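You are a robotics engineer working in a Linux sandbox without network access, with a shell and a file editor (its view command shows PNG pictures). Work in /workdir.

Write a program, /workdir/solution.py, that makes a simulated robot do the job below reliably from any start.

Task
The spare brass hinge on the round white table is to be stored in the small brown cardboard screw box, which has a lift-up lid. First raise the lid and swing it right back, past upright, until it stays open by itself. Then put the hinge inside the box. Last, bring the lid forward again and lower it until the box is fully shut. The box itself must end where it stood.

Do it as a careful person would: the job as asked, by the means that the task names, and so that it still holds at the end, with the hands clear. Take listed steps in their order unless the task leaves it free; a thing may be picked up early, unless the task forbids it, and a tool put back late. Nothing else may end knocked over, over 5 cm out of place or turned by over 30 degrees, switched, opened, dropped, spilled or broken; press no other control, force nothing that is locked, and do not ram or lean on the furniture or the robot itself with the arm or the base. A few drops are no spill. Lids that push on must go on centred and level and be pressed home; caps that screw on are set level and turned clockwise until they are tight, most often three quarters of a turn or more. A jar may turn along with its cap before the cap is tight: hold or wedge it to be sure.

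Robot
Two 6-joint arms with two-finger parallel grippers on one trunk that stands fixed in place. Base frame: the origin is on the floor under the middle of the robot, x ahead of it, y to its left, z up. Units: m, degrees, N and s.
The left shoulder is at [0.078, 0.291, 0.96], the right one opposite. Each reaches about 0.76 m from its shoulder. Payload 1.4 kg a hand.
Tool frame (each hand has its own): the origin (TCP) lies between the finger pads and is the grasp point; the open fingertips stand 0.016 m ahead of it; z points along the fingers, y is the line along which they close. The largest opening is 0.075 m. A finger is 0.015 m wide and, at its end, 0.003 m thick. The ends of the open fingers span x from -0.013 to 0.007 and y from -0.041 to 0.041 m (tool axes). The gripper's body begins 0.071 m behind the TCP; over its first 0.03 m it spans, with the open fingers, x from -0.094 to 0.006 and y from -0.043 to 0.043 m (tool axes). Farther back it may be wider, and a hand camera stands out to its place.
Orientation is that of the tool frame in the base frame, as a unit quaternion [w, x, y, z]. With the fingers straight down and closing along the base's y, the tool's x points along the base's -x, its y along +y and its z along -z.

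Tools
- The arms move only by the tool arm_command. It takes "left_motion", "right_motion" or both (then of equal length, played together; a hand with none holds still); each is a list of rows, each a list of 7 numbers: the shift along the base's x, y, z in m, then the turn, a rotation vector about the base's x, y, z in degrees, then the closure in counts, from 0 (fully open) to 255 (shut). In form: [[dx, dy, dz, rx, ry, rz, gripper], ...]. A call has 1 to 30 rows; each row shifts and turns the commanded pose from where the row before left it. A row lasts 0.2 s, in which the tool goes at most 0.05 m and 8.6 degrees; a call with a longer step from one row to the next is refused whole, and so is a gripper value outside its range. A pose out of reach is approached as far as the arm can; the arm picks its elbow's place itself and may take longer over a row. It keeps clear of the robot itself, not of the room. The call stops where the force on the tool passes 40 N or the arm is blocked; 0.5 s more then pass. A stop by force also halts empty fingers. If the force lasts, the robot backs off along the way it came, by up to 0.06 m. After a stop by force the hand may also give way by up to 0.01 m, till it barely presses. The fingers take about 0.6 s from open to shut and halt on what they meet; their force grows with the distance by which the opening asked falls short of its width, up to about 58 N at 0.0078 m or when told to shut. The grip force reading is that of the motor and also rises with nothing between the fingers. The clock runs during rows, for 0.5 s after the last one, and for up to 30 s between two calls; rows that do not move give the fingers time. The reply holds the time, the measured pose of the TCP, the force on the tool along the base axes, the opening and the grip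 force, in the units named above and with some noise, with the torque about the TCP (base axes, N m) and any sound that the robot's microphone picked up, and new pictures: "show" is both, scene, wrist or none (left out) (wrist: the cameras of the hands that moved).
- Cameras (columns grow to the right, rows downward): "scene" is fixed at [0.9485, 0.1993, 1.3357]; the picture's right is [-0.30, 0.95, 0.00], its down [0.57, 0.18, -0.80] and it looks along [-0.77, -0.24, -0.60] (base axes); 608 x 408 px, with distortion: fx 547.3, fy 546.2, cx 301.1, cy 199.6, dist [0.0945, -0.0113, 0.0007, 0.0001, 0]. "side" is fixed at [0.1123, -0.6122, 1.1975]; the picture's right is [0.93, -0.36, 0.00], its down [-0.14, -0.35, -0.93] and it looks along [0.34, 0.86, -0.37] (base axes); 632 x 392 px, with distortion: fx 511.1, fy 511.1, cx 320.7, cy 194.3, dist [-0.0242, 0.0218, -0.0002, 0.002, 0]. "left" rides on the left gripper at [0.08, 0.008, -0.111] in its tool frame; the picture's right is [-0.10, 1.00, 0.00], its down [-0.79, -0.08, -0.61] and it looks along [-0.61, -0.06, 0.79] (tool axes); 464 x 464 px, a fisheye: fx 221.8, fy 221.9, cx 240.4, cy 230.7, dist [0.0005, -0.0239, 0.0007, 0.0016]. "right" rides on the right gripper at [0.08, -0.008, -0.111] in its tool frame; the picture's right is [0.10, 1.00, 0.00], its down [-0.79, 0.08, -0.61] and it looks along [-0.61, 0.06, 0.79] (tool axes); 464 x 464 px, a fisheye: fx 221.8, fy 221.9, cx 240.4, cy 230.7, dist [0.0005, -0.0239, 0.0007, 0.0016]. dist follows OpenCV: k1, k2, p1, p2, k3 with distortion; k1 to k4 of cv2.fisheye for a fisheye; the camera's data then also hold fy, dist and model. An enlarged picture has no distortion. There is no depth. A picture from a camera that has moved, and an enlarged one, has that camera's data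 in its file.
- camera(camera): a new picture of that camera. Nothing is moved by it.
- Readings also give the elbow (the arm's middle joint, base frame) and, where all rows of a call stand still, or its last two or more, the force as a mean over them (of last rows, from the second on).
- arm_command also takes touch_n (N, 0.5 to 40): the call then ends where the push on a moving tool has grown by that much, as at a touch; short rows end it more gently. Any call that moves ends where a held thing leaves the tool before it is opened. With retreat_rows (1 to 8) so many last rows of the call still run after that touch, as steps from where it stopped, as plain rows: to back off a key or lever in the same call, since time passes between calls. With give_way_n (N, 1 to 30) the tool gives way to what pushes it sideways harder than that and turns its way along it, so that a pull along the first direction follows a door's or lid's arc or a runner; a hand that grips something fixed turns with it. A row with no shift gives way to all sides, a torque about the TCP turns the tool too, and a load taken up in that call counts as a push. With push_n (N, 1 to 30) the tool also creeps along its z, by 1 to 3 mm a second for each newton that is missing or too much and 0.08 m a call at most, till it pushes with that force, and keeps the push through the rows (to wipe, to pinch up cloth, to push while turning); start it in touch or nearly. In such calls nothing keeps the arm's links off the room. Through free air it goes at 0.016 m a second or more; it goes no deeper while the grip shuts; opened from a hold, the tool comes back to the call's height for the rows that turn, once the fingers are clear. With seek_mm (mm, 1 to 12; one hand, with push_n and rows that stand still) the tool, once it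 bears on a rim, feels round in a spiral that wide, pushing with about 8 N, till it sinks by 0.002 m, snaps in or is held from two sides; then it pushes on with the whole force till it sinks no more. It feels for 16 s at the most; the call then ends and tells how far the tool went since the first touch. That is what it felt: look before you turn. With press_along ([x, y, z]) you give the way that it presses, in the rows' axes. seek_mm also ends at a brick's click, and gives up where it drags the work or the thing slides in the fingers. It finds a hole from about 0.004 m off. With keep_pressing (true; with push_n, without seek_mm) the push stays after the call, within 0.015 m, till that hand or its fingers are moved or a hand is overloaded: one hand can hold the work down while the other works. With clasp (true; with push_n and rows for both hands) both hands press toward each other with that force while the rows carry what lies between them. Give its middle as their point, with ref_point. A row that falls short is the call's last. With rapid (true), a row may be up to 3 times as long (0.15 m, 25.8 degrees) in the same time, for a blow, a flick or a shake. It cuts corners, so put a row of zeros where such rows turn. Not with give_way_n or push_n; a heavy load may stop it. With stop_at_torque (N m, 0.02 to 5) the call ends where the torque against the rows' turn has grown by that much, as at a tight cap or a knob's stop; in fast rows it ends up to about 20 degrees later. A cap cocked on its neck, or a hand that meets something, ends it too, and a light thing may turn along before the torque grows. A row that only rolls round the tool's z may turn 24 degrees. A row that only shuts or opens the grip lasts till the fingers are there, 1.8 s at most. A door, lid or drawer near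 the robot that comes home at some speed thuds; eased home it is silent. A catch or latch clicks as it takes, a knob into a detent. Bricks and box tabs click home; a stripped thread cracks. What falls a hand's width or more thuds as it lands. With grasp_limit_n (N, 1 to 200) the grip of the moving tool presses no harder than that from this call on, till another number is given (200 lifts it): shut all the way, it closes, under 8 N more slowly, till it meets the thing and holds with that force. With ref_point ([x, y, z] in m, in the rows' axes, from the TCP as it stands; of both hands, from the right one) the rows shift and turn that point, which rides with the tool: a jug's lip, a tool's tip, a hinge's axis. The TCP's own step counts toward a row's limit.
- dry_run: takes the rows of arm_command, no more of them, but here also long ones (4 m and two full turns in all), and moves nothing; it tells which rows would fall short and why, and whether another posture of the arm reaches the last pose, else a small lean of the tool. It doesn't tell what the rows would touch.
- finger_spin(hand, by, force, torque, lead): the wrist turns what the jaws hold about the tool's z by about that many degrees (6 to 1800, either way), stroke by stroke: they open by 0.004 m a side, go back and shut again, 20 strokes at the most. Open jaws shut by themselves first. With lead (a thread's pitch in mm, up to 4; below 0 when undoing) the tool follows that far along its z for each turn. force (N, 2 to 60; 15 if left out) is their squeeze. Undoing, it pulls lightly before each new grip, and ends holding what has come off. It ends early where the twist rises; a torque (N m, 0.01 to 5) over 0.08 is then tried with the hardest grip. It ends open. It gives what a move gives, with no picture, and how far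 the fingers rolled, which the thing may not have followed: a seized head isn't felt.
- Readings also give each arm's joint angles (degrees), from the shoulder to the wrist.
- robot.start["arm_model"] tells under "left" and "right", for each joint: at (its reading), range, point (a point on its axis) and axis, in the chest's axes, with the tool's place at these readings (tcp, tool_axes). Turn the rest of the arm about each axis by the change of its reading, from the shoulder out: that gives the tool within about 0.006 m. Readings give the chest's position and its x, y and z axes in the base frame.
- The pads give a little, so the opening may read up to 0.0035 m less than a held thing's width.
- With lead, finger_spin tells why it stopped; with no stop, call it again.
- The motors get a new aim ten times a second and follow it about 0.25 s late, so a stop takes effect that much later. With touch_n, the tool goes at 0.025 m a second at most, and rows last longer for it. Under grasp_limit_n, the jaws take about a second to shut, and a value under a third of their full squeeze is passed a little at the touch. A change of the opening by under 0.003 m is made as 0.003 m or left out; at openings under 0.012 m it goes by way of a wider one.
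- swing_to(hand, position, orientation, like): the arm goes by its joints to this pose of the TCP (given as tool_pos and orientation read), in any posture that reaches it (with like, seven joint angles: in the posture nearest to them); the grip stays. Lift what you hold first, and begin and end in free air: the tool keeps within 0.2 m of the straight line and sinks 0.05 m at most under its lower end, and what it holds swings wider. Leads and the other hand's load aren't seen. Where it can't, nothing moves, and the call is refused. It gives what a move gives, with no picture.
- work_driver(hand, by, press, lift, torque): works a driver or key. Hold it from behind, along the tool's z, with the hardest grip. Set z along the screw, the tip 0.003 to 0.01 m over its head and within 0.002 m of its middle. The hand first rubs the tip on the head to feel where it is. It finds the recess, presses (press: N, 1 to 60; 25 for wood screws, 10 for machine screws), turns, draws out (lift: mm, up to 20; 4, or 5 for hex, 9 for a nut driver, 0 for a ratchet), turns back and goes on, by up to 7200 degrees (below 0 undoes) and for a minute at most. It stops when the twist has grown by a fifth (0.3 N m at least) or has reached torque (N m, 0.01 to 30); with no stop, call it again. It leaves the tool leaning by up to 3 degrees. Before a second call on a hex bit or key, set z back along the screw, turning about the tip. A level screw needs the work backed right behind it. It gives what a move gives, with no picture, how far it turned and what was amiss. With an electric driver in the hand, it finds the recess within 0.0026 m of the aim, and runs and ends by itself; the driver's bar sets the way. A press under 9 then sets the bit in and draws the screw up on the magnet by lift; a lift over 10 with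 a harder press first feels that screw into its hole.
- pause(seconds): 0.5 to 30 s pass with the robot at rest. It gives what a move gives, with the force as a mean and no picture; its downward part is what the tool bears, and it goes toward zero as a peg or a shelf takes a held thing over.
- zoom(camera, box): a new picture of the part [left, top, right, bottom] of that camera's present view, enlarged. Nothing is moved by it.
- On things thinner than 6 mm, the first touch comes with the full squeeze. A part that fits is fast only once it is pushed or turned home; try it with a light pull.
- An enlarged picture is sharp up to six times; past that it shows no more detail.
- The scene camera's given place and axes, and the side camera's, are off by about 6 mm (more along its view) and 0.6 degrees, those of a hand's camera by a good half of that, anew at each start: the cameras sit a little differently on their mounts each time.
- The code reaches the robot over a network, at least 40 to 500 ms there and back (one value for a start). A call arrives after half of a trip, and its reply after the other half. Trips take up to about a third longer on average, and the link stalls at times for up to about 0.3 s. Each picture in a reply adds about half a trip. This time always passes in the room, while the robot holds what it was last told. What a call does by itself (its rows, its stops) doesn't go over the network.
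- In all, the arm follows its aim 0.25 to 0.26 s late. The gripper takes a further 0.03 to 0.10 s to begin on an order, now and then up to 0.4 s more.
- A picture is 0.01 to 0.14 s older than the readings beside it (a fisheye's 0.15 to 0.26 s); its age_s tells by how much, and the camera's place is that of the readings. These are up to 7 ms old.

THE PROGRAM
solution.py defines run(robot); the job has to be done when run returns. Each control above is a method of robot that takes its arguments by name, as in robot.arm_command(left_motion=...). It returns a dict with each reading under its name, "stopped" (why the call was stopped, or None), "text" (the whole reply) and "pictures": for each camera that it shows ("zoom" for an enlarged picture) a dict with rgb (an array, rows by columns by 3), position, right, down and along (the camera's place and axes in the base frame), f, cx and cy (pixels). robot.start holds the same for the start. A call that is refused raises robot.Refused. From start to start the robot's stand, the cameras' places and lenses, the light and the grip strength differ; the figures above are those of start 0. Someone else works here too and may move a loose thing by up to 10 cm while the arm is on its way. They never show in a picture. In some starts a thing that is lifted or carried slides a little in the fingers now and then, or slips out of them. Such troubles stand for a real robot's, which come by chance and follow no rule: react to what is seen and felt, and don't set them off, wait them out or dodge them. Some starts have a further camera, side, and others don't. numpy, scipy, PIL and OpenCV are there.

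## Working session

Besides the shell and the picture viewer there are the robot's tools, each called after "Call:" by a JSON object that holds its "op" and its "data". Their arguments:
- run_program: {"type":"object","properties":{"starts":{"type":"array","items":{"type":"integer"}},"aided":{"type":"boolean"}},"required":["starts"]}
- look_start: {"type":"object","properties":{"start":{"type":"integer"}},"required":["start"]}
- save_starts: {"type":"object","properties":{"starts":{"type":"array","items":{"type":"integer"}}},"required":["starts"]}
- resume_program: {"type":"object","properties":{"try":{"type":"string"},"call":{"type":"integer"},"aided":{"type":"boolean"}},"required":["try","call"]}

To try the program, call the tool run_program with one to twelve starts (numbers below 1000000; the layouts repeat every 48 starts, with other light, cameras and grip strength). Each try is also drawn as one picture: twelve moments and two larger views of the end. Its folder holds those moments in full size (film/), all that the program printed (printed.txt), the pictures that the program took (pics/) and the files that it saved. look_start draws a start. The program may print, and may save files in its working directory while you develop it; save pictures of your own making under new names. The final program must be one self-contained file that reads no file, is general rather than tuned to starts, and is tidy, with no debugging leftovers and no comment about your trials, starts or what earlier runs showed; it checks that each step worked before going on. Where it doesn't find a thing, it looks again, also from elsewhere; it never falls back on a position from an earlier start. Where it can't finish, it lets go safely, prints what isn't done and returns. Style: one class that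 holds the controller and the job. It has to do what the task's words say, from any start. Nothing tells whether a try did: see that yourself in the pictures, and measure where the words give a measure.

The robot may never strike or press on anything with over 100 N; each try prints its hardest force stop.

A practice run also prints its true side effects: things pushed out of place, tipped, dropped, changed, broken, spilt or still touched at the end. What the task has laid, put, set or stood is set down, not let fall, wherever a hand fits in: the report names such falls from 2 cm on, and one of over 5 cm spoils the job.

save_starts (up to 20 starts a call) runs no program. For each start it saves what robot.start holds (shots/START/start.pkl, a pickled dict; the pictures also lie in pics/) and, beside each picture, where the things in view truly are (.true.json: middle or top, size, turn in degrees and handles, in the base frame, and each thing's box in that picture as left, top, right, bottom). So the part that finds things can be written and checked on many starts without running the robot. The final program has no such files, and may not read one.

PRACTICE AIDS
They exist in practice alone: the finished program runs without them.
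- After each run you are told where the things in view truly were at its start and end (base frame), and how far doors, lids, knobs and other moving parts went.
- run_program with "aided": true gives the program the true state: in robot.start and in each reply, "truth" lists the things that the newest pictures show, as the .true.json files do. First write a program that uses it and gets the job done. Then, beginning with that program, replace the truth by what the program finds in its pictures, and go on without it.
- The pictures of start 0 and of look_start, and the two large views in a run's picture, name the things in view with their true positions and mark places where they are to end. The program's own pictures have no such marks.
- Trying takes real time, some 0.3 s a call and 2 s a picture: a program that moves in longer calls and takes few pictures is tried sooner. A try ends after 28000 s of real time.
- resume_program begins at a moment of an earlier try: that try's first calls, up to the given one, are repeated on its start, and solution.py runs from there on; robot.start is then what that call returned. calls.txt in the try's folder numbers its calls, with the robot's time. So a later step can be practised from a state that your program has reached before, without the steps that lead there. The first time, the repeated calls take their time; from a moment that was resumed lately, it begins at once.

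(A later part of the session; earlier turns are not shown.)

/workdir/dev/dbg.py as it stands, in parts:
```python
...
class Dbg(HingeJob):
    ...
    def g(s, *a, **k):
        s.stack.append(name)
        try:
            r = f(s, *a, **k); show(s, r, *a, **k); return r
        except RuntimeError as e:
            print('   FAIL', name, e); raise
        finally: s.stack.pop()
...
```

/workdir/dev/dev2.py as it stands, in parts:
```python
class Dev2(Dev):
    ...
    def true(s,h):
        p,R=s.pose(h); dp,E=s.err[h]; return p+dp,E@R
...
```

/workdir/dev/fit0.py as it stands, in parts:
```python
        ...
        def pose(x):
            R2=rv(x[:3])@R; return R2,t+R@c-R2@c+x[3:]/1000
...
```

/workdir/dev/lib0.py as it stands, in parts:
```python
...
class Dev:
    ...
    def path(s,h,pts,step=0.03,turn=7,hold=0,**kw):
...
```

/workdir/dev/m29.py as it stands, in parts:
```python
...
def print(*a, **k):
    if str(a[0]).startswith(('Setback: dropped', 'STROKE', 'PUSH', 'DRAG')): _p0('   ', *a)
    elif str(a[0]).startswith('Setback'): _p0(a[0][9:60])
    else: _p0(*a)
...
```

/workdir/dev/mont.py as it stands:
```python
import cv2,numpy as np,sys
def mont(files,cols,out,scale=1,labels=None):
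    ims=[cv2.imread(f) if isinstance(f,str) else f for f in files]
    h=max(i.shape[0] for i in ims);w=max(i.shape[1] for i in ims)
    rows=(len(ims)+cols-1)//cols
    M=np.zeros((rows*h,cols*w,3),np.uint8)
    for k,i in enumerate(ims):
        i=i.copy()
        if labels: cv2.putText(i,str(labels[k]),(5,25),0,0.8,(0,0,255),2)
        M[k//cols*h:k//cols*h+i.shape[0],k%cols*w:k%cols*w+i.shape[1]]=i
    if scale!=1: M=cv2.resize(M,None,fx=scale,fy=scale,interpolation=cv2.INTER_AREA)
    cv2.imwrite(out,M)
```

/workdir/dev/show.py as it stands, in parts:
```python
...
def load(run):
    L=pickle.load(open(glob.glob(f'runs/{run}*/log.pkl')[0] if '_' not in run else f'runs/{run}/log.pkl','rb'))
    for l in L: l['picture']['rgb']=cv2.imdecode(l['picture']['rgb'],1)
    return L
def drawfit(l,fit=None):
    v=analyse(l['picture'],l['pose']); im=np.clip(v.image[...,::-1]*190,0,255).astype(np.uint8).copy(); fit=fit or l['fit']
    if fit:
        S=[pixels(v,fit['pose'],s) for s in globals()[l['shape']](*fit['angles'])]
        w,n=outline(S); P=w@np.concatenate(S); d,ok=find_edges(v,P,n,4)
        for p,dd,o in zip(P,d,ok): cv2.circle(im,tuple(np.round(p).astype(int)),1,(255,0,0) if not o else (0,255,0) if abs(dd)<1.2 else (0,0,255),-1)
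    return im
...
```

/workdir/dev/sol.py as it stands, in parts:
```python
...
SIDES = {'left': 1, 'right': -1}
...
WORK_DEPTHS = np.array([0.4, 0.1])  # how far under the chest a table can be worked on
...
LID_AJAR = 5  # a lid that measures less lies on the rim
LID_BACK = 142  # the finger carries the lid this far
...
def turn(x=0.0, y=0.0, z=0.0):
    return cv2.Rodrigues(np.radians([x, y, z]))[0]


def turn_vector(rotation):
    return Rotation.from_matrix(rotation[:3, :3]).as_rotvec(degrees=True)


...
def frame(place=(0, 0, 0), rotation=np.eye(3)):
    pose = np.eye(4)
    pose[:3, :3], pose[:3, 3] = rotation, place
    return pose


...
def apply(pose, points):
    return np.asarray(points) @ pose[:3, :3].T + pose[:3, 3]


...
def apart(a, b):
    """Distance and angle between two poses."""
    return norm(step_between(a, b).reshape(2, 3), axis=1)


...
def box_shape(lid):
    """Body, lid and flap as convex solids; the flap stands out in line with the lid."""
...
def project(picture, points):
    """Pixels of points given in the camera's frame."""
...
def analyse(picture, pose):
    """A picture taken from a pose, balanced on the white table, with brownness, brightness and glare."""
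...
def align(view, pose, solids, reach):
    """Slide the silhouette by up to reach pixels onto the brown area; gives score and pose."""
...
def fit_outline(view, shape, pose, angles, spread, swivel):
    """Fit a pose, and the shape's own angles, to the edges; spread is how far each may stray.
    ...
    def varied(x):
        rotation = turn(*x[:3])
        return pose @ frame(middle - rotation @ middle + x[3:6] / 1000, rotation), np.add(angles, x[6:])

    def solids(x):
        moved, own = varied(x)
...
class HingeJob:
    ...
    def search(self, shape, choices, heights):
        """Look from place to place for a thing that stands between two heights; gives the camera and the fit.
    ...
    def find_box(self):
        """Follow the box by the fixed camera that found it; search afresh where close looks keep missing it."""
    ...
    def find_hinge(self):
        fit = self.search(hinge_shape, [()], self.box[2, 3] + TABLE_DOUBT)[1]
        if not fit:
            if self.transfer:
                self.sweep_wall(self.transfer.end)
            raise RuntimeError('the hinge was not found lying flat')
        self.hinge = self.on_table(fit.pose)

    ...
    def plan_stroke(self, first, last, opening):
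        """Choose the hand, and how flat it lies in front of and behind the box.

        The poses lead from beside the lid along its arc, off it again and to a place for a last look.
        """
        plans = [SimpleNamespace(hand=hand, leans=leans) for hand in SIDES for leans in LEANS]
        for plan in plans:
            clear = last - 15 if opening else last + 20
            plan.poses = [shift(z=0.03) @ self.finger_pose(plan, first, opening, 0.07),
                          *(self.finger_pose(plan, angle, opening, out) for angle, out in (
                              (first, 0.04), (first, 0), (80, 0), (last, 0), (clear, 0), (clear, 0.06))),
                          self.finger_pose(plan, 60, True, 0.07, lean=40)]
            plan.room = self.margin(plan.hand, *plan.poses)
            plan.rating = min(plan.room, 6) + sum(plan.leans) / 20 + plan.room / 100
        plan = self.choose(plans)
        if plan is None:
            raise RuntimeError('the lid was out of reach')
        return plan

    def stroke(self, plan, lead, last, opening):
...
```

```bash
cd /workdir; cp dev/sol.py solution.py; cat runs/063_start5144/verbose.txt | head -20; cat dev/show.py; cat dev/replay.py; cat dev/reg.py
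```

```text
   fit#0 box n=190 share 0.93 purity 0.93 [-19.3]
   fit#1 box n=21 share 0.23 purity 1.00 [-2.1]
   fit#2 box n=102 share 0.65 purity 0.77 [5.6]
   fit#3 box n=14 share 0.27 purity 0.82 [-1.3]
   fit#4 box n=47 share 0.27 purity 0.96 [7.4]
FOUND box scene [458.  70. 721.] [  -0.3    0.3 -150.5] 0.93 0.93
BOX [0.458, 0.07, 0.721] yaw -150.5 0.0 scene off [0. 0.]
box [[-0.87, 0.493, -0.0, 0.4582], [-0.493, -0.87, 0.0, 0.0697], [0.0, 0.0, 1.0, 0.7214], [0.0, 0.0, 0.0, 1.0]]
left [[0.06, 0.3, 0.919], [0.079, 0.294, 0.96], [0.146, 0.273, 1.215], [0.386, 0.196, 1.21], [0.424, 0.184, 1.136], [0.387, 0.196, 1.1]] [[-148.0, 173.0], [-88.0, 118.0], [32.0, 175.0], [-88.0, 88.0], [2.0, 178.0], [-118.0, 118.0]]
left (70, 68) [-90, -90, -90, -90, -90, -90, -90, -90]
left (70, 62) [-90, -90, -90, -90, -90, -90, -90, -90]
left (68, 55) [-90, -90, -90, -90, -90, -90, -90, -90]
left (62, 50) [-90, -90, -90, -90, -90, -90, -90, -90]
left (55, 42) [-90, -90, -90, -90, -90, -90, -90, -90]
left (50, 36) [-90, -90, -90, -90, -90, -90, -90, -90]
right [[0.06, -0.3, 0.919], [0.075, -0.287, 0.96], [0.108, -0.259, 1.22], [0.298, -0.099, 1.265], [0.329, -0.073, 1.191], [0.298, -0.098, 1.156]] [[-148.0, 173.0], [-88.0, 118.0], [32.0, 175.0], [-88.0, 88.0], [2.0, 178.0], [-118.0, 118.0]]
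right (70, 68) [-90, -90, -90, -90, -90, -90, -90, -90]
right (70, 62) [-90, -90, -90, -90, -90, -90, -90, -90]
right (68, 55) [-90, -90, -90, -90, -90, -90, -90, -90]
right (62, 50) [-90, -90, -90, -90, -90, -90, -90, -90]
import sys,pickle,glob;sys.path.insert(0,'dev')
exec(open('dev/sol.py').read())
from mont import mont
np.set_printoptions(suppress=True,linewidth=200,precision=1)
def load(run):
    L=pickle.load(open(glob.glob(f'runs/{run}*/log.pkl')[0] if '_' not in run else f'runs/{run}/log.pkl','rb'))
    for l in L: l['picture']['rgb']=cv2.imdecode(l['picture']['rgb'],1)
    return L
def drawfit(l,fit=None):
    v=analyse(l['picture'],l['pose']); im=np.clip(v.image[...,::-1]*190,0,255).astype(np.uint8).copy(); fit=fit or l['fit']
    if fit:
        S=[pixels(v,fit['pose'],s) for s in globals()[l['shape']](*fit['angles'])]
        w,n=outline(S); P=w@np.concatenate(S); d,ok=find_edges(v,P,n,4)
        for p,dd,o in zip(P,d,ok): cv2.circle(im,tuple(np.round(p).astype(int)),1,(255,0,0) if not o else (0,255,0) if abs(dd)<1.2 else (0,0,255),-1)
    return im
if __name__=='__main__':
    ims=[];lab=[]
    for a in sys.argv[3:]:
        run,idx=a.split(':'); L=load(run)
        for i in idx.split(','): ims.append(drawfit(L[int(i)])); lab.append(run.split('start')[-1]+'#'+i)
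    mont(ims,int(sys.argv[1]),'pics/m0.png',float(sys.argv[2]),lab)
import sys;sys.path.insert(0,'dev')
from show import *
# replay RUN:i,j -> refit with the current code
ims=[];lab=[]
for a in sys.argv[3:]:
    run,idx=a.split(':'); L=load(run)
    for i in idx.split(','):
        l=L[int(i)]; v=analyse(l['picture'],l['pose']); f=best_fit(v,globals()[l['shape']],l['guesses'],l['spread'],l['reach'])
        print(run,i,f and (f.count,round(f.share,2),round(f.purity,2),f.pose[:3,3]*1000,turn_vector(f.pose),f.angles))
        ims.append(drawfit(l,f and vars(f))); lab.append(run.split('start')[-1]+'#'+i)
mont(ims,int(sys.argv[1]),'pics/m0.png',float(sys.argv[2]),lab)
import sys,os; args=sys.argv[1:]; sys.argv=sys.argv[:1]
os.environ['OMP_NUM_THREADS']='1'; os.environ['OPENBLAS_NUM_THREADS']='1'
exec(open('dev/show.py').read().split("if __name__")[0])
cv2.setNumThreads(1)
from multiprocessing import Pool
def one(run):
    out=[]
    try: L=load(run)
    except Exception: return out
    for i,l in enumerate(L):
        if 'guesses' not in l or len(l['guesses'])>10: continue
        v=analyse(l['picture'],l['pose']); f=best_fit(v,globals()[l['shape']],l['guesses'],l['spread'],l['reach']); o=l['fit']
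        ok=lambda s,p: s>0.35 and p>0.65
        a=o and (round(o['share'],2),round(o['purity'],2)); b=f and (round(f.share,2),round(f.purity,2))
        d=apart(o['pose'],f.pose)*[1000,1] if o and f else np.zeros(2)
        out.append((run,i,l['shape'][:3],l['tag'][-1:],a and tuple(map(float,a)),b and tuple(map(float,b)),d,bool(a and ok(*a)),bool(b and ok(*b))))
    return out
runs=[os.path.basename(r) for r in sorted(glob.glob('runs/0*_start*')) if int(os.path.basename(r)[:3])>=int(args[0])]
with Pool(int(os.cpu_count())) as p: R=sum(p.map(one,runs,1),[])
pickle.dump(R,open('dev/reg.pkl','wb'))
print(len(R),'old ok',sum(r[7] for r in R),'new ok',sum(r[8] for r in R))
for r in R:
    if r[7]!=r[8] or (r[8] and (r[6][0]>1.5 or r[4][0]-r[5][0]>0.1)): print(*r[:7])
```

```bash
cd /workdir; cat > dev/t1.py <<'E'
import sys;sys.path.insert(0,'dev')
exec(open('dev/show.py').read().split("if __name__")[0])
L=load('063_start5144'); l=L[0]
v=analyse(l['picture'],l['pose']); v.glare*=0
ranked=sorted(((*align(v,p,box_shape(*a),20),a) for p,a in l['guesses']),key=lambda g:-g[0])
ims=[];lab=[]
for s,p,a in ranked[:8]:
    f=fit_outline(v,box_shape,p,a,l['spread'],0)
    print(round(s),round(turn_vector(p)[2]),f.count,round(f.share,2),round(f.purity,2),f.pose[:3,3]*1000,turn_vector(f.pose),f.angles)
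    ims.append(drawfit(l,vars(f))); lab.append(str(round(turn_vector(p)[2])))
mont(ims[:6],3,'pics/m0.png',0.8,lab)
E
python3 dev/t1.py
```

```text
9784 30 152 0.91 0.91 [456.4  68.9 716.7] [-0.4  1.  29.7] [0.4]
7340 -150 114 0.66 0.9 [458.3  69.8 721.8] [  -0.8    0.7 -150.6] [-0.7]
7121 45 151 0.9 0.9 [456.4  68.9 716.5] [-0.4  1.  29.8] [0.3]
7063 -135 190 0.93 0.93 [458.2  69.7 721.4] [  -0.3    0.3 -150.5] [-19.3]
7055 15 152 0.91 0.91 [456.5  68.9 716.8] [-0.4  1.1 29.7] [0.6]
6836 -165 111 0.64 0.89 [458.2  69.7 721.2] [  -0.4    0.7 -150.6] [-0.5]
5906 -120 148 0.9 0.91 [458.5  69.6 721.6] [  -0.1   -0.  -150.2] [-19.2]
5776 180 189 0.93 0.93 [458.3  69.8 721.6] [  -0.4    0.4 -150.5] [-19.3]
```

View /workdir/pics/m0.png

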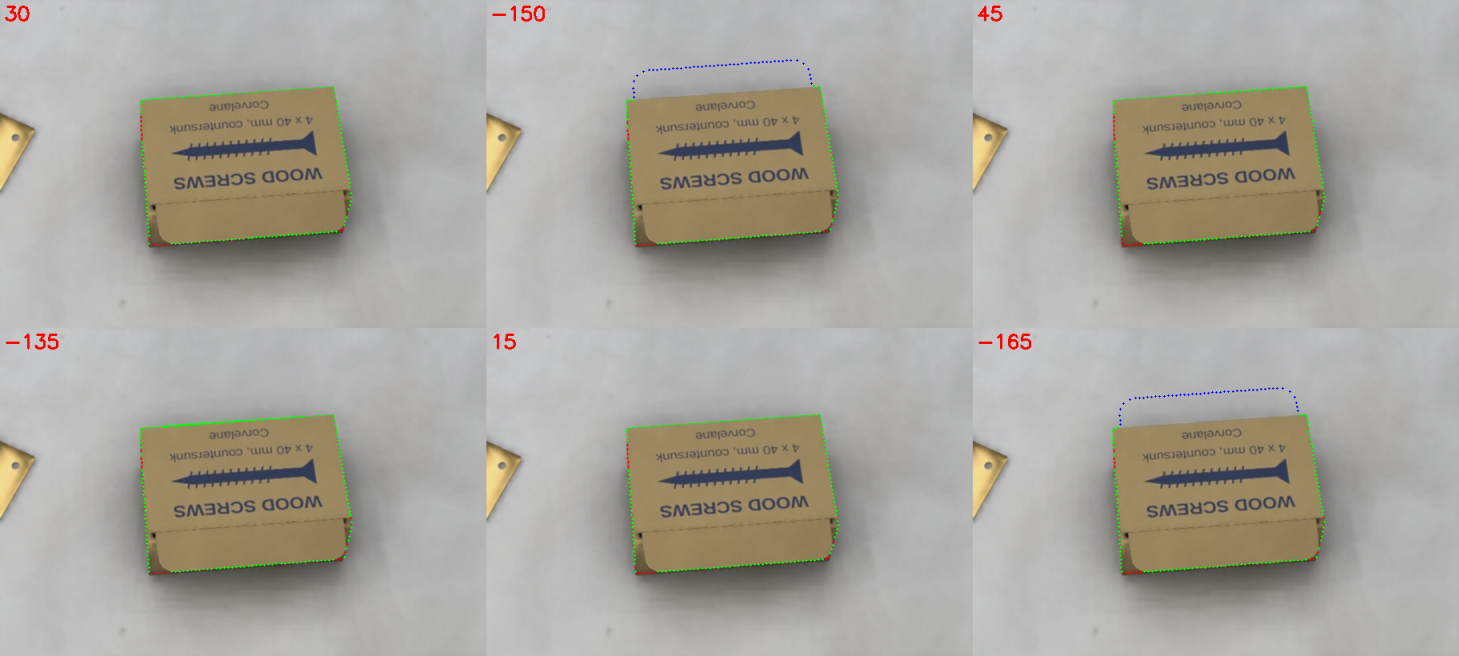

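```bash
cd /workdir; ls dev; ls shots | wc -l; nproc; cat > dev/t2.py <<'E'
import pickle,glob,numpy as np
A=[]
for r in sorted(glob.glob('runs/0*_start*/log.pkl')):
    if int(r[5:8])<20: continue
    try: L=pickle.load(open(r,'rb'))
    except Exception: continue
    for i,l in enumerate(L):
        f=l.get('fit')
        if f and l['shape']=='box_shape' and f['share']>0.35 and f['purity']>0.65 and f['angles'][0]<10: A.append((f['angles'][0],r,i,l['tag'][-2:],round(f['share'],2),round(f['purity'],2)))
a=np.array([x[0] for x in A]); print(len(a),np.percentile(a,[0,1,5,50,95,99,100]))
for x in sorted(A)[:12]: print(x)
E
python3 dev/t2.py; cat runs/061_start5144/pics/003_zoom.json; cat runs/061_start5144/pics/002_scene.json
```

```text
a1.py
a2.py
a3.py
a4.py
a5.py
a6.py
a7.py
a8.py
b1.py
b2.py
brass2.py
c1.py
dbg.py
dev2.py
dev3.py
e1.py
e2.py
e3.py
e4.py
e5.py
errs.py
fit0.py
g1.py
g2.py
lib0.py
m1.py
m2.py
m20.py
m21.py
m22.py
m23.py
m24.py
m25.py
m26.py
m27.py
m28.py
m29.py
m3.py
m30.py
m31.py
m32.py
m4.py
m40.py
m5.py
mont.py
obs.pkl
r1.py
r2.py
r3.py
r4.py
r5.py
r6.py
r7.py
r8.py
r9.py
rail.py
reg.pkl
reg.py
replay.py
res.py
show.py
snaps.py
sol.py
sol_v2.py
sol_v3.py
sol_v4.py
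sol_v5.py
sol_v6.py
sol_v7.py
t1.py
tab.py
z1.py
z2.py
61
2
765 [-21.21570027 -17.99573294  -5.63372997  -0.63356613   7.05691021
   9.5982718    9.97859482]
(np.float64(-21.215700268937262), 'runs/020_start0/log.pkl', 0, ['find_box'], np.float64(0.56), np.float64(0.91))
(np.float64(-20.08929141432246), 'runs/031_start17/log.pkl', 0, ['find_box'], np.float64(0.55), np.float64(0.89))
(np.float64(-20.067336487388594), 'runs/032_start17/log.pkl', 0, ['find_box'], np.float64(0.55), np.float64(0.89))
(np.float64(-19.56816601708967), 'runs/040_start23/log.pkl', 5, ['find_box'], np.float64(0.58), np.float64(0.83))
(np.float64(-19.44015641731629), 'runs/031_start17/log.pkl', 4, ['find_box'], np.float64(0.53), np.float64(0.86))
(np.float64(-19.257805809716015), 'runs/063_start5144/log.pkl', 0, ['find_box', 'search'], np.float64(0.93), np.float64(0.93))
(np.float64(-19.170880400072047), 'runs/058_start17/log.pkl', 0, ['find_box', 'search'], np.float64(0.53), np.float64(0.84))
(np.float64(-18.276495616904906), 'runs/057_start15/log.pkl', 0, ['find_box', 'search'], np.float64(0.56), np.float64(0.89))
(np.float64(-17.837803928560813), 'runs/037_start61/log.pkl', 1, ['find_box'], np.float64(0.57), np.float64(0.91))
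(np.float64(-16.027970364493882), 'runs/058_start19/log.pkl', 0, ['find_box', 'search'], np.float64(0.62), np.float64(0.89))
(np.float64(-15.744464983336487), 'runs/036_start4/log.pkl', 2, ['find_box'], np.float64(0.37), np.float64(0.93))
(np.float64(-15.005353384687005), 'runs/022_start19/log.pkl', 0, ['find_box'], np.float64(0.63), np.float64(0.89))
{"position": [0.7898, 0.1767, 1.519], "right": [-0.4264, 0.9045, 0.0], "down": [0.7173, 0.3381, -0.6092], "along": [-0.5511, -0.2598, -0.793], "f": 1723.8, "cx": 208.7, "cy": -205.5, "age_s": 0.091}{"position": [0.7898, 0.1767, 1.519], "right": [-0.4264, 0.9045, 0.0], "down": [0.7173, 0.3381, -0.6092], "along": [-0.5511, -0.2598, -0.793], "f": 547.3, "cx": 301.1, "cy": 199.6, "fy": 546.2, "dist": [0.0945, -0.0113, 0.0007, 0.0001, 0], "model": "radial", "age_s": 0.09}
```

```bash
cd /workdir; python3 - <<'E'
s=open('dev/sol.py').read()
s=s.replace("""        rotation = turn(*x[:3])
        return pose @ frame(middle - rotation @ middle + x[3:6] / 1000, rotation), np.add(angles, x[6:])
""","""        rotation = turn(*x[:3])
        own = np.maximum(angles + x[6:], -LID_AJAR)  # a lid cannot sink into its box
        return pose @ frame(middle - rotation @ middle + x[3:6] / 1000, rotation), own
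""")
s=s.replace("""        if plan is None:
            raise RuntimeError('the lid was out of reach')
""","""        if plan is None:
            self.misses[box_shape] += 1  # the box may have been misjudged
            raise RuntimeError('the lid was out of reach')
""")
open('dev/sol.py','w').write(s)
E
python3 dev/t1.py; time python3 dev/reg.py 50 | tail -40; cat dev/z2.py | head -40
```

```text
9784 30 152 0.91 0.91 [456.4  68.9 716.7] [-0.4  1.  29.7] [0.4]
7340 -150 114 0.66 0.9 [458.3  69.8 721.8] [  -0.8    0.7 -150.6] [-0.7]
7121 45 151 0.9 0.9 [456.4  68.9 716.5] [-0.4  1.  29.8] [0.3]
7063 -135 110 0.64 0.89 [458.   69.6 720.6] [  -0.3    0.6 -150.5] [-0.2]
7055 15 152 0.91 0.91 [456.5  68.9 716.8] [-0.4  1.1 29.7] [0.6]
6836 -165 111 0.64 0.89 [458.2  69.7 721.2] [  -0.4    0.7 -150.6] [-0.5]
5906 -120 22 0.13 0.31 [447.6  67.6 686.8] [   0.3   -0.1 -142.9] [-5.]
5776 180 113 0.65 0.9 [458.3  69.8 721.6] [  -0.5    0.8 -150.6] [-0.6]
1044 old ok 1021 new ok 1021
exec(open('dev/sol.py').read())
import pickle,json,glob
R={}
for n in range(60):
    st=pickle.load(open(f'shots/{n}/start.pkl','rb'))
    for c,p in st['pictures'].items():
        v=analyse(p,camera_pose(p)); T={t['name']:t for t in json.load(open(glob.glob(f'shots/{n}/pics/*_{c}.true.json')[0]))['things']}
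        if 'hinge' not in T: continue
        b=T['hinge']['box']; sl=np.s_[max(0,int(b[1])-25):int(b[3])+25,max(0,int(b[0])-25):int(b[2])+25]
        m=abs(v.brown[sl])<.1
        if m.sum()>50: R.setdefault(c,[]).append(int(np.percentile(p['rgb'][sl][m].max(1),80)))
for c in R: print(c,sorted(R[c]))
print()
for n in range(60):
    st=pickle.load(open(f'shots/{n}/start.pkl','rb')); o={}
    for c,p in st['pictures'].items():
        v=analyse(p,camera_pose(p)); T={t['name']:t for t in json.load(open(glob.glob(f'shots/{n}/pics/*_{c}.true.json')[0]))['things']}
        if 'hinge' not in T: continue
        b=T['hinge']['box']; sl=np.s_[max(0,int(b[1])-25):int(b[3])+25,max(0,int(b[0])-25):int(b[2])+25]
        m=abs(v.brown[sl])<.1
        if m.sum()>50: o[c]=int(np.percentile(p['rgb'][sl][m].max(1),80))
    if max(o.values())>=240 or min(o.values())<162 or 'side' not in st['pictures']: print(n,o)
real	0m51.030s
user	1m38.491s
sys	0m0.627s
```

Call:
{"op": "save_starts", "data": {"starts": [8016,8017,8018,8019,8020,8021,8022,8023,8024,8025,8026,8027,8028,8029,8030,8031,8032,8033,8034,8035]}}

```text
shots/8016: start.pkl, pics/000_scene.true.json, pics/000_right.true.json, pics/000_left.true.json, pics/000_side.true.json
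shots/8017: start.pkl, pics/000_scene.true.json, pics/000_right.true.json, pics/000_left.true.json, pics/000_side.true.json
shots/8018: start.pkl, pics/000_scene.true.json, pics/000_right.true.json, pics/000_left.true.json, pics/000_side.true.json
shots/8019: start.pkl, pics/000_scene.true.json, pics/000_right.true.json, pics/000_left.true.json, pics/000_side.true.json
shots/8020: start.pkl, pics/000_scene.true.json, pics/000_right.true.json, pics/000_left.true.json, pics/000_side.true.json
shots/8021: start.pkl, pics/000_scene.true.json, pics/000_right.true.json, pics/000_left.true.json, pics/000_side.true.json
shots/8022: start.pkl, pics/000_scene.true.json, pics/000_right.true.json, pics/000_left.true.json, pics/000_side.true.json
shots/8023: start.pkl, pics/000_scene.true.json, pics/000_right.true.json, pics/000_left.true.json, pics/000_side.true.json
shots/8024: start.pkl, pics/000_scene.true.json, pics/000_right.true.json, pics/000_left.true.json, pics/000_side.true.json
shots/8025: start.pkl, pics/000_scene.true.json, pics/000_right.true.json, pics/000_left.true.json, pics/000_side.true.json
shots/8026: start.pkl, pics/000_scene.true.json, pics/000_right.true.json, pics/000_left.true.json, pics/000_side.true.json
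shots/8027: start.pkl, pics/000_scene.true.json, pics/000_right.true.json, pics/000_left.true.json, pics/000_side.true.json
shots/8028: start.pkl, pics/000_scene.true.json, pics/000_right.true.json, pics/000_left.true.json, pics/000_side.true.json
shots/8029: start.pkl, pics/000_scene.true.json, pics/000_right.true.json, pics/000_left.true.json, pics/000_side.true.json
shots/8030: start.pkl, pics/000_scene.true.json, pics/000_right.true.json, pics/000_left.true.json, pics/000_side.true.json
shots/8031: start.pkl, pics/000_scene.true.json, pics/000_right.true.json, pics/000_left.true.json, pics/000_side.true.json
shots/8032: start.pkl, pics/000_scene.true.json, pics/000_right.true.json, pics/000_left.true.json, pics/000_side.true.json
shots/8033: start.pkl, pics/000_scene.true.json, pics/000_right.true.json, pics/000_left.true.json, pics/000_side.true.json
shots/8034: start.pkl, pics/000_scene.true.json, pics/000_right.true.json, pics/000_left.true.json, pics/000_side.true.json
shots/8035: start.pkl, pics/000_scene.true.json, pics/000_right.true.json, pics/000_left.true.json, pics/000_side.true.json
```

Call:
{"op": "save_starts", "data": {"starts": [8064,8065,8066,8067,8068,8069,8070,8071,8072,8073,8074,8075,8076,8077,8078,8079,8080,8081,8082,8083]}}

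```text
shots/8064: start.pkl, pics/000_scene.true.json, pics/000_right.true.json, pics/000_left.true.json, pics/000_side.true.json
shots/8065: start.pkl, pics/000_scene.true.json, pics/000_right.true.json, pics/000_left.true.json, pics/000_side.true.json
shots/8066: start.pkl, pics/000_scene.true.json, pics/000_right.true.json, pics/000_left.true.json, pics/000_side.true.json
shots/8067: start.pkl, pics/000_scene.true.json, pics/000_right.true.json, pics/000_left.true.json, pics/000_side.true.json
shots/8068: start.pkl, pics/000_scene.true.json, pics/000_right.true.json, pics/000_left.true.json, pics/000_side.true.json
shots/8069: start.pkl, pics/000_scene.true.json, pics/000_right.true.json, pics/000_left.true.json, pics/000_side.true.json
shots/8070: start.pkl, pics/000_scene.true.json, pics/000_right.true.json, pics/000_left.true.json, pics/000_side.true.json
shots/8071: start.pkl, pics/000_scene.true.json, pics/000_right.true.json, pics/000_left.true.json, pics/000_side.true.json
shots/8072: start.pkl, pics/000_scene.true.json, pics/000_right.true.json, pics/000_left.true.json, pics/000_side.true.json
shots/8073: start.pkl, pics/000_scene.true.json, pics/000_right.true.json, pics/000_left.true.json, pics/000_side.true.json
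shots/8074: start.pkl, pics/000_scene.true.json, pics/000_right.true.json, pics/000_left.true.json, pics/000_side.true.json
shots/8075: start.pkl, pics/000_scene.true.json, pics/000_right.true.json, pics/000_left.true.json, pics/000_side.true.json
shots/8076: start.pkl, pics/000_scene.true.json, pics/000_right.true.json, pics/000_left.true.json, pics/000_side.true.json
shots/8077: start.pkl, pics/000_scene.true.json, pics/000_right.true.json, pics/000_left.true.json, pics/000_side.true.json
shots/8078: start.pkl, pics/000_scene.true.json, pics/000_right.true.json, pics/000_left.true.json, pics/000_side.true.json
shots/8079: start.pkl, pics/000_scene.true.json, pics/000_right.true.json, pics/000_left.true.json, pics/000_side.true.json
shots/8080: start.pkl, pics/000_scene.true.json, pics/000_right.true.json, pics/000_left.true.json, pics/000_side.true.json
shots/8081: start.pkl, pics/000_scene.true.json, pics/000_right.true.json, pics/000_left.true.json, pics/000_side.true.json
shots/8082: start.pkl, pics/000_scene.true.json, pics/000_right.true.json, pics/000_left.true.json, pics/000_side.true.json
shots/8083: start.pkl, pics/000_scene.true.json, pics/000_right.true.json, pics/000_left.true.json, pics/000_side.true.json
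```

Call:
{"op": "save_starts", "data": {"starts": [8040,8041,8042,8043,8044,8045,8046,8047,8048,8049,8050,8051,8052,8053,8054,8055,8056,8057,8058,8059]}}

```text
shots/8040: start.pkl, pics/000_scene.true.json, pics/000_right.true.json, pics/000_left.true.json, pics/000_side.true.json
shots/8041: start.pkl, pics/000_scene.true.json, pics/000_right.true.json, pics/000_left.true.json, pics/000_side.true.json
shots/8042: start.pkl, pics/000_scene.true.json, pics/000_right.true.json, pics/000_left.true.json, pics/000_side.true.json
shots/8043: start.pkl, pics/000_scene.true.json, pics/000_right.true.json, pics/000_left.true.json, pics/000_side.true.json
shots/8044: start.pkl, pics/000_scene.true.json, pics/000_right.true.json, pics/000_left.true.json, pics/000_side.true.json
shots/8045: start.pkl, pics/000_scene.true.json, pics/000_right.true.json, pics/000_left.true.json, pics/000_side.true.json
shots/8046: start.pkl, pics/000_scene.true.json, pics/000_right.true.json, pics/000_left.true.json, pics/000_side.true.json
shots/8047: start.pkl, pics/000_scene.true.json, pics/000_right.true.json, pics/000_left.true.json, pics/000_side.true.json
shots/8048: start.pkl, pics/000_scene.true.json, pics/000_right.true.json, pics/000_left.true.json, pics/000_side.true.json
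shots/8049: start.pkl, pics/000_scene.true.json, pics/000_right.true.json, pics/000_left.true.json, pics/000_side.true.json
shots/8050: start.pkl, pics/000_scene.true.json, pics/000_right.true.json, pics/000_left.true.json, pics/000_side.true.json
shots/8051: start.pkl, pics/000_scene.true.json, pics/000_right.true.json, pics/000_left.true.json, pics/000_side.true.json
shots/8052: start.pkl, pics/000_scene.true.json, pics/000_right.true.json, pics/000_left.true.json, pics/000_side.true.json
shots/8053: start.pkl, pics/000_scene.true.json, pics/000_right.true.json, pics/000_left.true.json, pics/000_side.true.json
shots/8054: start.pkl, pics/000_scene.true.json, pics/000_right.true.json, pics/000_left.true.json, pics/000_side.true.json
shots/8055: start.pkl, pics/000_scene.true.json, pics/000_right.true.json, pics/000_left.true.json, pics/000_side.true.json
shots/8056: start.pkl, pics/000_scene.true.json, pics/000_right.true.json, pics/000_left.true.json, pics/000_side.true.json
shots/8057: start.pkl, pics/000_scene.true.json, pics/000_right.true.json, pics/000_left.true.json, pics/000_side.true.json
shots/8058: start.pkl, pics/000_scene.true.json, pics/000_right.true.json, pics/000_left.true.json, pics/000_side.true.json
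shots/8059: start.pkl, pics/000_scene.true.json, pics/000_right.true.json, pics/000_left.true.json, pics/000_side.true.json
```

```bash
cd /workdir; cat > dev/off.py <<'E'
import sys,os
os.environ['OMP_NUM_THREADS']='1'; os.environ['OPENBLAS_NUM_THREADS']='1'
exec(open(sys.argv[1]).read())
cv2.setNumThreads(1)
import pickle,json,glob
from multiprocessing import Pool
np.set_printoptions(suppress=True,linewidth=200,precision=1)
class Fake:
    class Refused(Exception): pass
    def __init__(s,st): s.start=st
    def pause(s,**k): return s.start
    def camera(s,camera): return {'pictures':{camera:s.start['pictures'][camera]}}
    def zoom(s,camera,box):
        p=s.start['pictures'][camera]; H,W=p['rgb'].shape[:2]; l,t,r,b=box
        k=min(W/(r-l),H/(b-t)); f=p['f']*k; cx=W/2-((l+r)/2-p['cx'])*k; cy=H/2-((t+b)/2-p['cy'])*k
        u,v=np.meshgrid(np.arange(W),np.arange(H))
        P=np.stack([(u-cx)/f,(v-cy)/f,np.ones_like(u)],-1).reshape(-1,3)
        m=project(p,P).reshape(H,W,2).astype(np.float32)
        rgb=cv2.remap(p['rgb'],m,None,cv2.INTER_CUBIC)
        return {'pictures':{'zoom':dict(rgb=rgb,f=f,cx=cx,cy=cy,**{q:p[q] for q in('position','right','down','along')})}}
class J(HingeJob):
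    def park(s,h): pass
    def viewpoints(s): yield from s.fixed_cameras
def one(n):
    st=pickle.load(open(f'shots/{n}/start.pkl','rb')); T={}
    for f in glob.glob(f'shots/{n}/pics/*.true.json'):
        for t in json.load(open(f))['things']: T[t['name']]=t
    b=T['brown screw box']; out=[]
    for cam in [c for c in st['pictures'] if c not in SIDES]:
        j=J(Fake(st)); j.fixed_cameras=[cam]
        c,fit=j.search(box_shape,[(0,)],st['chest position'][2]-WORK_DEPTHS)
        if not fit: out.append((n,cam,None)); continue
        e=(fit.pose[:3,3]-[*b['centre'][:2],.72])*1000; a=(turn_vector(fit.pose)[2]+90-b['yaw']+180)%360-180
        out.append((n,cam,(round(float(norm(e)),1),round(a,1),round(float(fit.share),2),round(float(fit.purity),2),round(float(fit.angles[0]),1))))
    return out
N=sorted(int(x) for x in os.listdir('shots'))
with Pool(2) as p: R=sum(p.map(one,N,1),[])
good=[r for r in R if r[2] and r[2][0]<30 and abs(r[2][1])<6]
print(len(R),len(good),'none',[r[:2] for r in R if not r[2]])
for r in R:
    if r[2] and r not in good: print(r)
E
time python3 dev/off.py dev/sol_v7.py; python3 dev/off.py dev/sol.py
```

```text
242 212 none [(1, 'side'), (10, 'side'), (12, 'side'), (43, 'side'), (8057, 'side'), (8064, 'side'), (8074, 'side'), (8076, 'side'), (8078, 'side')]
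(6, 'side', (48.5, np.float64(0.2), 0.96, 0.97, -0.6))
(21, 'side', (16.6, np.float64(-178.8), 0.97, 0.97, -7.4))
(29, 'side', (34.2, np.float64(-0.1), 0.82, 0.85, -0.0))
(52, 'side', (77.9, np.float64(1.0), 0.73, 0.93, 22.3))
(55, 'side', (238.9, np.float64(1.2), 0.59, 0.86, 15.1))
(57, 'side', (32.5, np.float64(-0.3), 0.83, 0.95, -1.0))
(59, 'side', (77.8, np.float64(-0.6), 0.66, 0.8, 10.2))
(8016, 'scene', (34.3, np.float64(0.2), 0.95, 0.97, 0.6))
(8024, 'side', (31.8, np.float64(0.2), 0.78, 0.82, -1.7))
(8025, 'scene', (21.8, np.float64(-179.7), 0.89, 0.89, -19.1))
(8029, 'side', (172.6, np.float64(0.4), 0.67, 0.86, 22.1))
(8032, 'side', (306.6, np.float64(0.1), 0.7, 0.89, 23.9))
(8034, 'side', (34.6, np.float64(2.1), 0.88, 0.89, -1.6))
(8044, 'side', (35.9, np.float64(0.4), 0.62, 0.95, 1.0))
(8045, 'side', (41.0, np.float64(0.4), 0.9, 0.93, -0.9))
(8050, 'side', (35.9, np.float64(-0.3), 0.71, 0.92, -1.1))
(8055, 'scene', (15.4, np.float64(-179.9), 0.77, 0.88, -15.0))
(8072, 'side', (50.2, np.float64(-1.2), 0.73, 0.86, 10.8))
(8074, 'scene', (4.4, np.float64(-179.9), 0.92, 0.92, -17.3))
(8078, 'scene', (31.6, np.float64(0.4), 0.93, 0.94, 1.2))
(8079, 'side', (12.3, np.float64(-179.6), 0.95, 0.95, -8.5))
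242 217 none [(1, 'side'), (10, 'side'), (12, 'side'), (43, 'side'), (8057, 'side'), (8064, 'side'), (8074, 'side'), (8076, 'side'), (8078, 'side')]
(6, 'side', (48.5, np.float64(0.2), 0.96, 0.97, -0.6))
(29, 'side', (34.2, np.float64(-0.1), 0.82, 0.85, -0.0))
(52, 'side', (77.9, np.float64(1.0), 0.73, 0.93, 22.3))
(55, 'side', (238.9, np.float64(1.2), 0.59, 0.86, 15.1))
(57, 'side', (32.5, np.float64(-0.3), 0.83, 0.95, -1.0))
(59, 'side', (77.8, np.float64(-0.6), 0.66, 0.8, 10.2))
(8016, 'scene', (34.3, np.float64(0.2), 0.95, 0.97, 0.6))
(8024, 'side', (31.8, np.float64(0.2), 0.78, 0.82, -1.7))
(8029, 'side', (172.6, np.float64(0.4), 0.67, 0.86, 22.1))
(8032, 'side', (306.6, np.float64(0.1), 0.7, 0.89, 23.9))
(8034, 'side', (34.6, np.float64(2.1), 0.88, 0.89, -1.6))
(8044, 'side', (35.9, np.float64(0.4), 0.62, 0.95, 1.0))
(8045, 'side', (41.0, np.float64(0.4), 0.9, 0.93, -0.9))
(8050, 'side', (35.9, np.float64(-0.3), 0.71, 0.92, -1.1))
(8072, 'side', (50.2, np.float64(-1.2), 0.73, 0.86, 10.8))
(8078, 'scene', (31.6, np.float64(0.4), 0.93, 0.94, 1.2))
real	2m4.478s
user	3m59.302s
sys	0m4.941s
```

```bash
cd /workdir; python3 - <<'E'
s=open('dev/off.py').read()
head=s.split('def one(n):')[0]
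open('dev/off2.py','w').write(head+'''
_fo=fit_outline; ALL=[]
def fit_outline(*a):
    f=_fo(*a); f and ALL.append(f); return f
def one(n):
    st=pickle.load(open(f'shots/{n}/start.pkl','rb')); T={}
    for f in glob.glob(f'shots/{n}/pics/*.true.json'):
        for t in json.load(open(f))['things']: T[t['name']]=t
    b=T['brown screw box']; h=T['hinge']; ALL.clear()
    j=J(Fake(st))
    try: j.find_box()
    except RuntimeError: return (n,'nobox')
    e=norm(j.box[:3,3]-[*b['centre'][:2],.72])*1000; a=(turn_vector(j.box)[2]+90-b['yaw']+180)%360-180
    near=[f for f in ALL if norm(f.pose[:3,3]-j.box[:3,3])<0.05]
    sc=lambda F: max([f.count*f.purity for f in F],default=0)
    ratio=sc([f for f in near if apart(f.pose,j.box)[1]>45])/sc([f for f in near if apart(f.pose,j.box)[1]<45])
    try: room=j.plan_room()
    except Exception as x: room=str(x)
    try: j.find_hinge()
    except RuntimeError: return (n,j.witness,round(e),round(a,1),round(ratio,2),room,'nohinge')
    d=apply(inv(j.hinge),(j.box@inv(frame([*b['centre'][:2],.72],turn(z=b['yaw']-90))))[:3]@[*h['centre'],1])*1000
    ha=(turn_vector(j.hinge)[2]+90-h['yaw']+90)%180-90
    return (n,j.witness,round(e),round(a,1),round(ratio,2),room,round(d[0]),round(abs(d[1])),round(ha,1))
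def plan_room(s):
    s.choose=lambda plans: max(plans,key=lambda p:p.room)
    return round(s.plan_stroke(-10,LID_BACK,True).room)
J.plan_room=plan_room
N=sorted(int(x) for x in os.listdir('shots'))
with Pool(2) as p: R=p.map(one,N,1)
pickle.dump(R,open('dev/off2.pkl','wb'))
print(len(R))
for r in R:
    if len(r)<9 or r[1]!='scene' or r[2]>25 or abs(r[3])>3 or r[4]>0.85 or r[5]<8 or abs(r[6])>8 or abs(r[7]-15)>8 or abs(r[8])>5: print(*r)
''')
E
time python3 dev/off2.py dev/sol.py
```

```text
121
1 scene 19 -0.5 0.67 31 nohinge
2 scene 29 -0.1 0.16 17 -11 22 -0.6
3 scene 21 0.3 0.62 25 -9 2 -0.0
6 scene 19 -0.6 0.69 19 -39 2 -0.5
7 scene 15 -0.4 0.66 25 12 9 0.1
8 scene 17 -0.1 0.69 40 18 43 0.2
11 side 24 0.1 0.67 23 -14 8 0.7
13 scene 19 0.1 0.66 34 4 39 0.6
15 scene 16 0.5 0.66 25 -8 4 0.3
17 scene 19 0.4 0.68 38 -23 18 -0.3
21 scene 10 0.6 0.65 35 -46 73 0.0
22 scene 18 0.2 0.69 19 -2 32 0.7
23 scene 16 0.4 0.0 29 -11 29 0.5
25 scene 11 -0.1 0.52 20 -4 24 -0.1
27 scene 16 0.2 0.61 31 1 2 -0.1
28 scene 18 -0.4 0.68 20 -17 11 0.1
31 scene 8 0.7 0.59 22 -8 1 0.1
32 scene 30 -0.2 0.69 23 -3 16 0.1
33 scene 9 -0.1 0.7 37 -10 22 -0.2
36 scene 26 0.3 0.67 31 1 14 -0.0
44 scene 12 -0.1 0.75 27 -9 0 -0.1
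48 scene 10 -0.7 0.66 42 31 12 -0.0
49 side 10 0.2 0.7 34 19 15 0.9
50 scene 13 0.2 0.7 23 -10 24 0.4
54 scene 25 -0.2 0.63 17 -13 7 -0.0
56 scene 10 0.5 0.61 39 -13 6 0.1
8016 scene 34 0.2 0.63 32 -27 20 -0.4
8018 scene 22 0.3 0.69 22 11 13 0.3
8020 scene 27 -0.3 0.63 36 -6 17 0.4
8023 scene 15 0.1 0.69 28 -7 3 0.5
8025 side 16 0.2 0.68 36 -14 22 0.7
8029 scene 13 -0.3 0.35 34 -15 30 0.2
8034 scene 15 0.1 0.62 19 -17 2 -0.0
8040 scene 10 0.4 0.68 32 10 22 -0.1
8041 scene 24 0.2 0.67 21 -18 7 -0.4
8042 scene 3 -0.8 0.53 29 -2 1 -0.2
8045 scene 5 0.0 0.63 29 -29 16 -0.3
8046 scene 9 -0.1 0.63 34 -8 25 -0.1
8047 scene 10 0.6 0.22 23 5 5 0.1
8051 scene 6 -0.2 0.58 28 6 1 -0.8
8052 scene 23 -0.3 0.71 30 20 16 -0.5
8055 side 15 -0.0 0.7 32 1 14 0.9
8059 scene 12 0.4 0.52 27 12 4 -0.3
8065 scene 16 0.4 0.67 31 4 2 -0.3
8067 scene 23 0.5 0.64 26 2 33 -0.2
8069 side 4 0.0 0.87 34 10 7 0.4
8071 scene 12 0.3 0.42 27 39 33 0.3
8075 scene 10 0.1 0.63 26 -2 3 0.0
8078 scene 32 0.4 0.74 24 -13 47 -0.5
8081 scene 6 -0.1 0.5 35 -3 38 -0.3
real	2m41.913s
user	5m12.733s
sys	0m6.367s
```

```bash
cd /workdir; python3 - <<'E'
import glob,re,numpy as np
D=[]
for f in sorted(glob.glob('runs/0[3-6]*/verbose.txt')):
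    z=None
    for l in open(f):
        m=re.match(r'BOX \[.*, (0\.\d+)\]',l)
        if m: z=float(m[1])*1000
        m=re.match(r'FOUND hin (\w+) \[ *(\S+) +(\S+) +(\S+?) *\]',l)
        if m and z: D.append((round(float(m[4])-z),m[1],f[5:-12]))
a=np.array([d[0] for d in D]); print(len(a),np.percentile(a,[0,5,25,50,75,95,100])); print([d for d in D if abs(d[0])>12])
E
```

```text
205 [-32.  -3.   1.   4.   6.  12.  18.]
[(13, 'left', '041_start12'), (-32, 'left', '041_start14'), (-23, 'left', '041_start14'), (13, 'scene', '048_start3'), (13, 'scene', '053_start6'), (15, 'scene', '053_start6'), (18, 'scene', '058_start18'), (18, 'scene', '059_start2040')]
```

```bash
cd /workdir; sed -i 's/own = np.maximum(angles + x\[6:\], -LID_AJAR)/own = np.maximum(np.add(angles, x[6:]), -LID_AJAR)/' dev/sol.py; diff dev/sol_v7.py dev/sol.py; awk 'length>120' dev/sol.py | wc -l; cp dev/sol.py solution.py; cp dev/sol.py dev/sol_v8.py; python3 -c "import solution"
```

```text
286c286,287
<         return pose @ frame(middle - rotation @ middle + x[3:6] / 1000, rotation), np.add(angles, x[6:])
---
>         own = np.maximum(np.add(angles, x[6:]), -LID_AJAR)  # a lid cannot sink into its box
>         return pose @ frame(middle - rotation @ middle + x[3:6] / 1000, rotation), own
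795a797
>             self.misses[box_shape] += 1  # the box may have been misjudged
0
```

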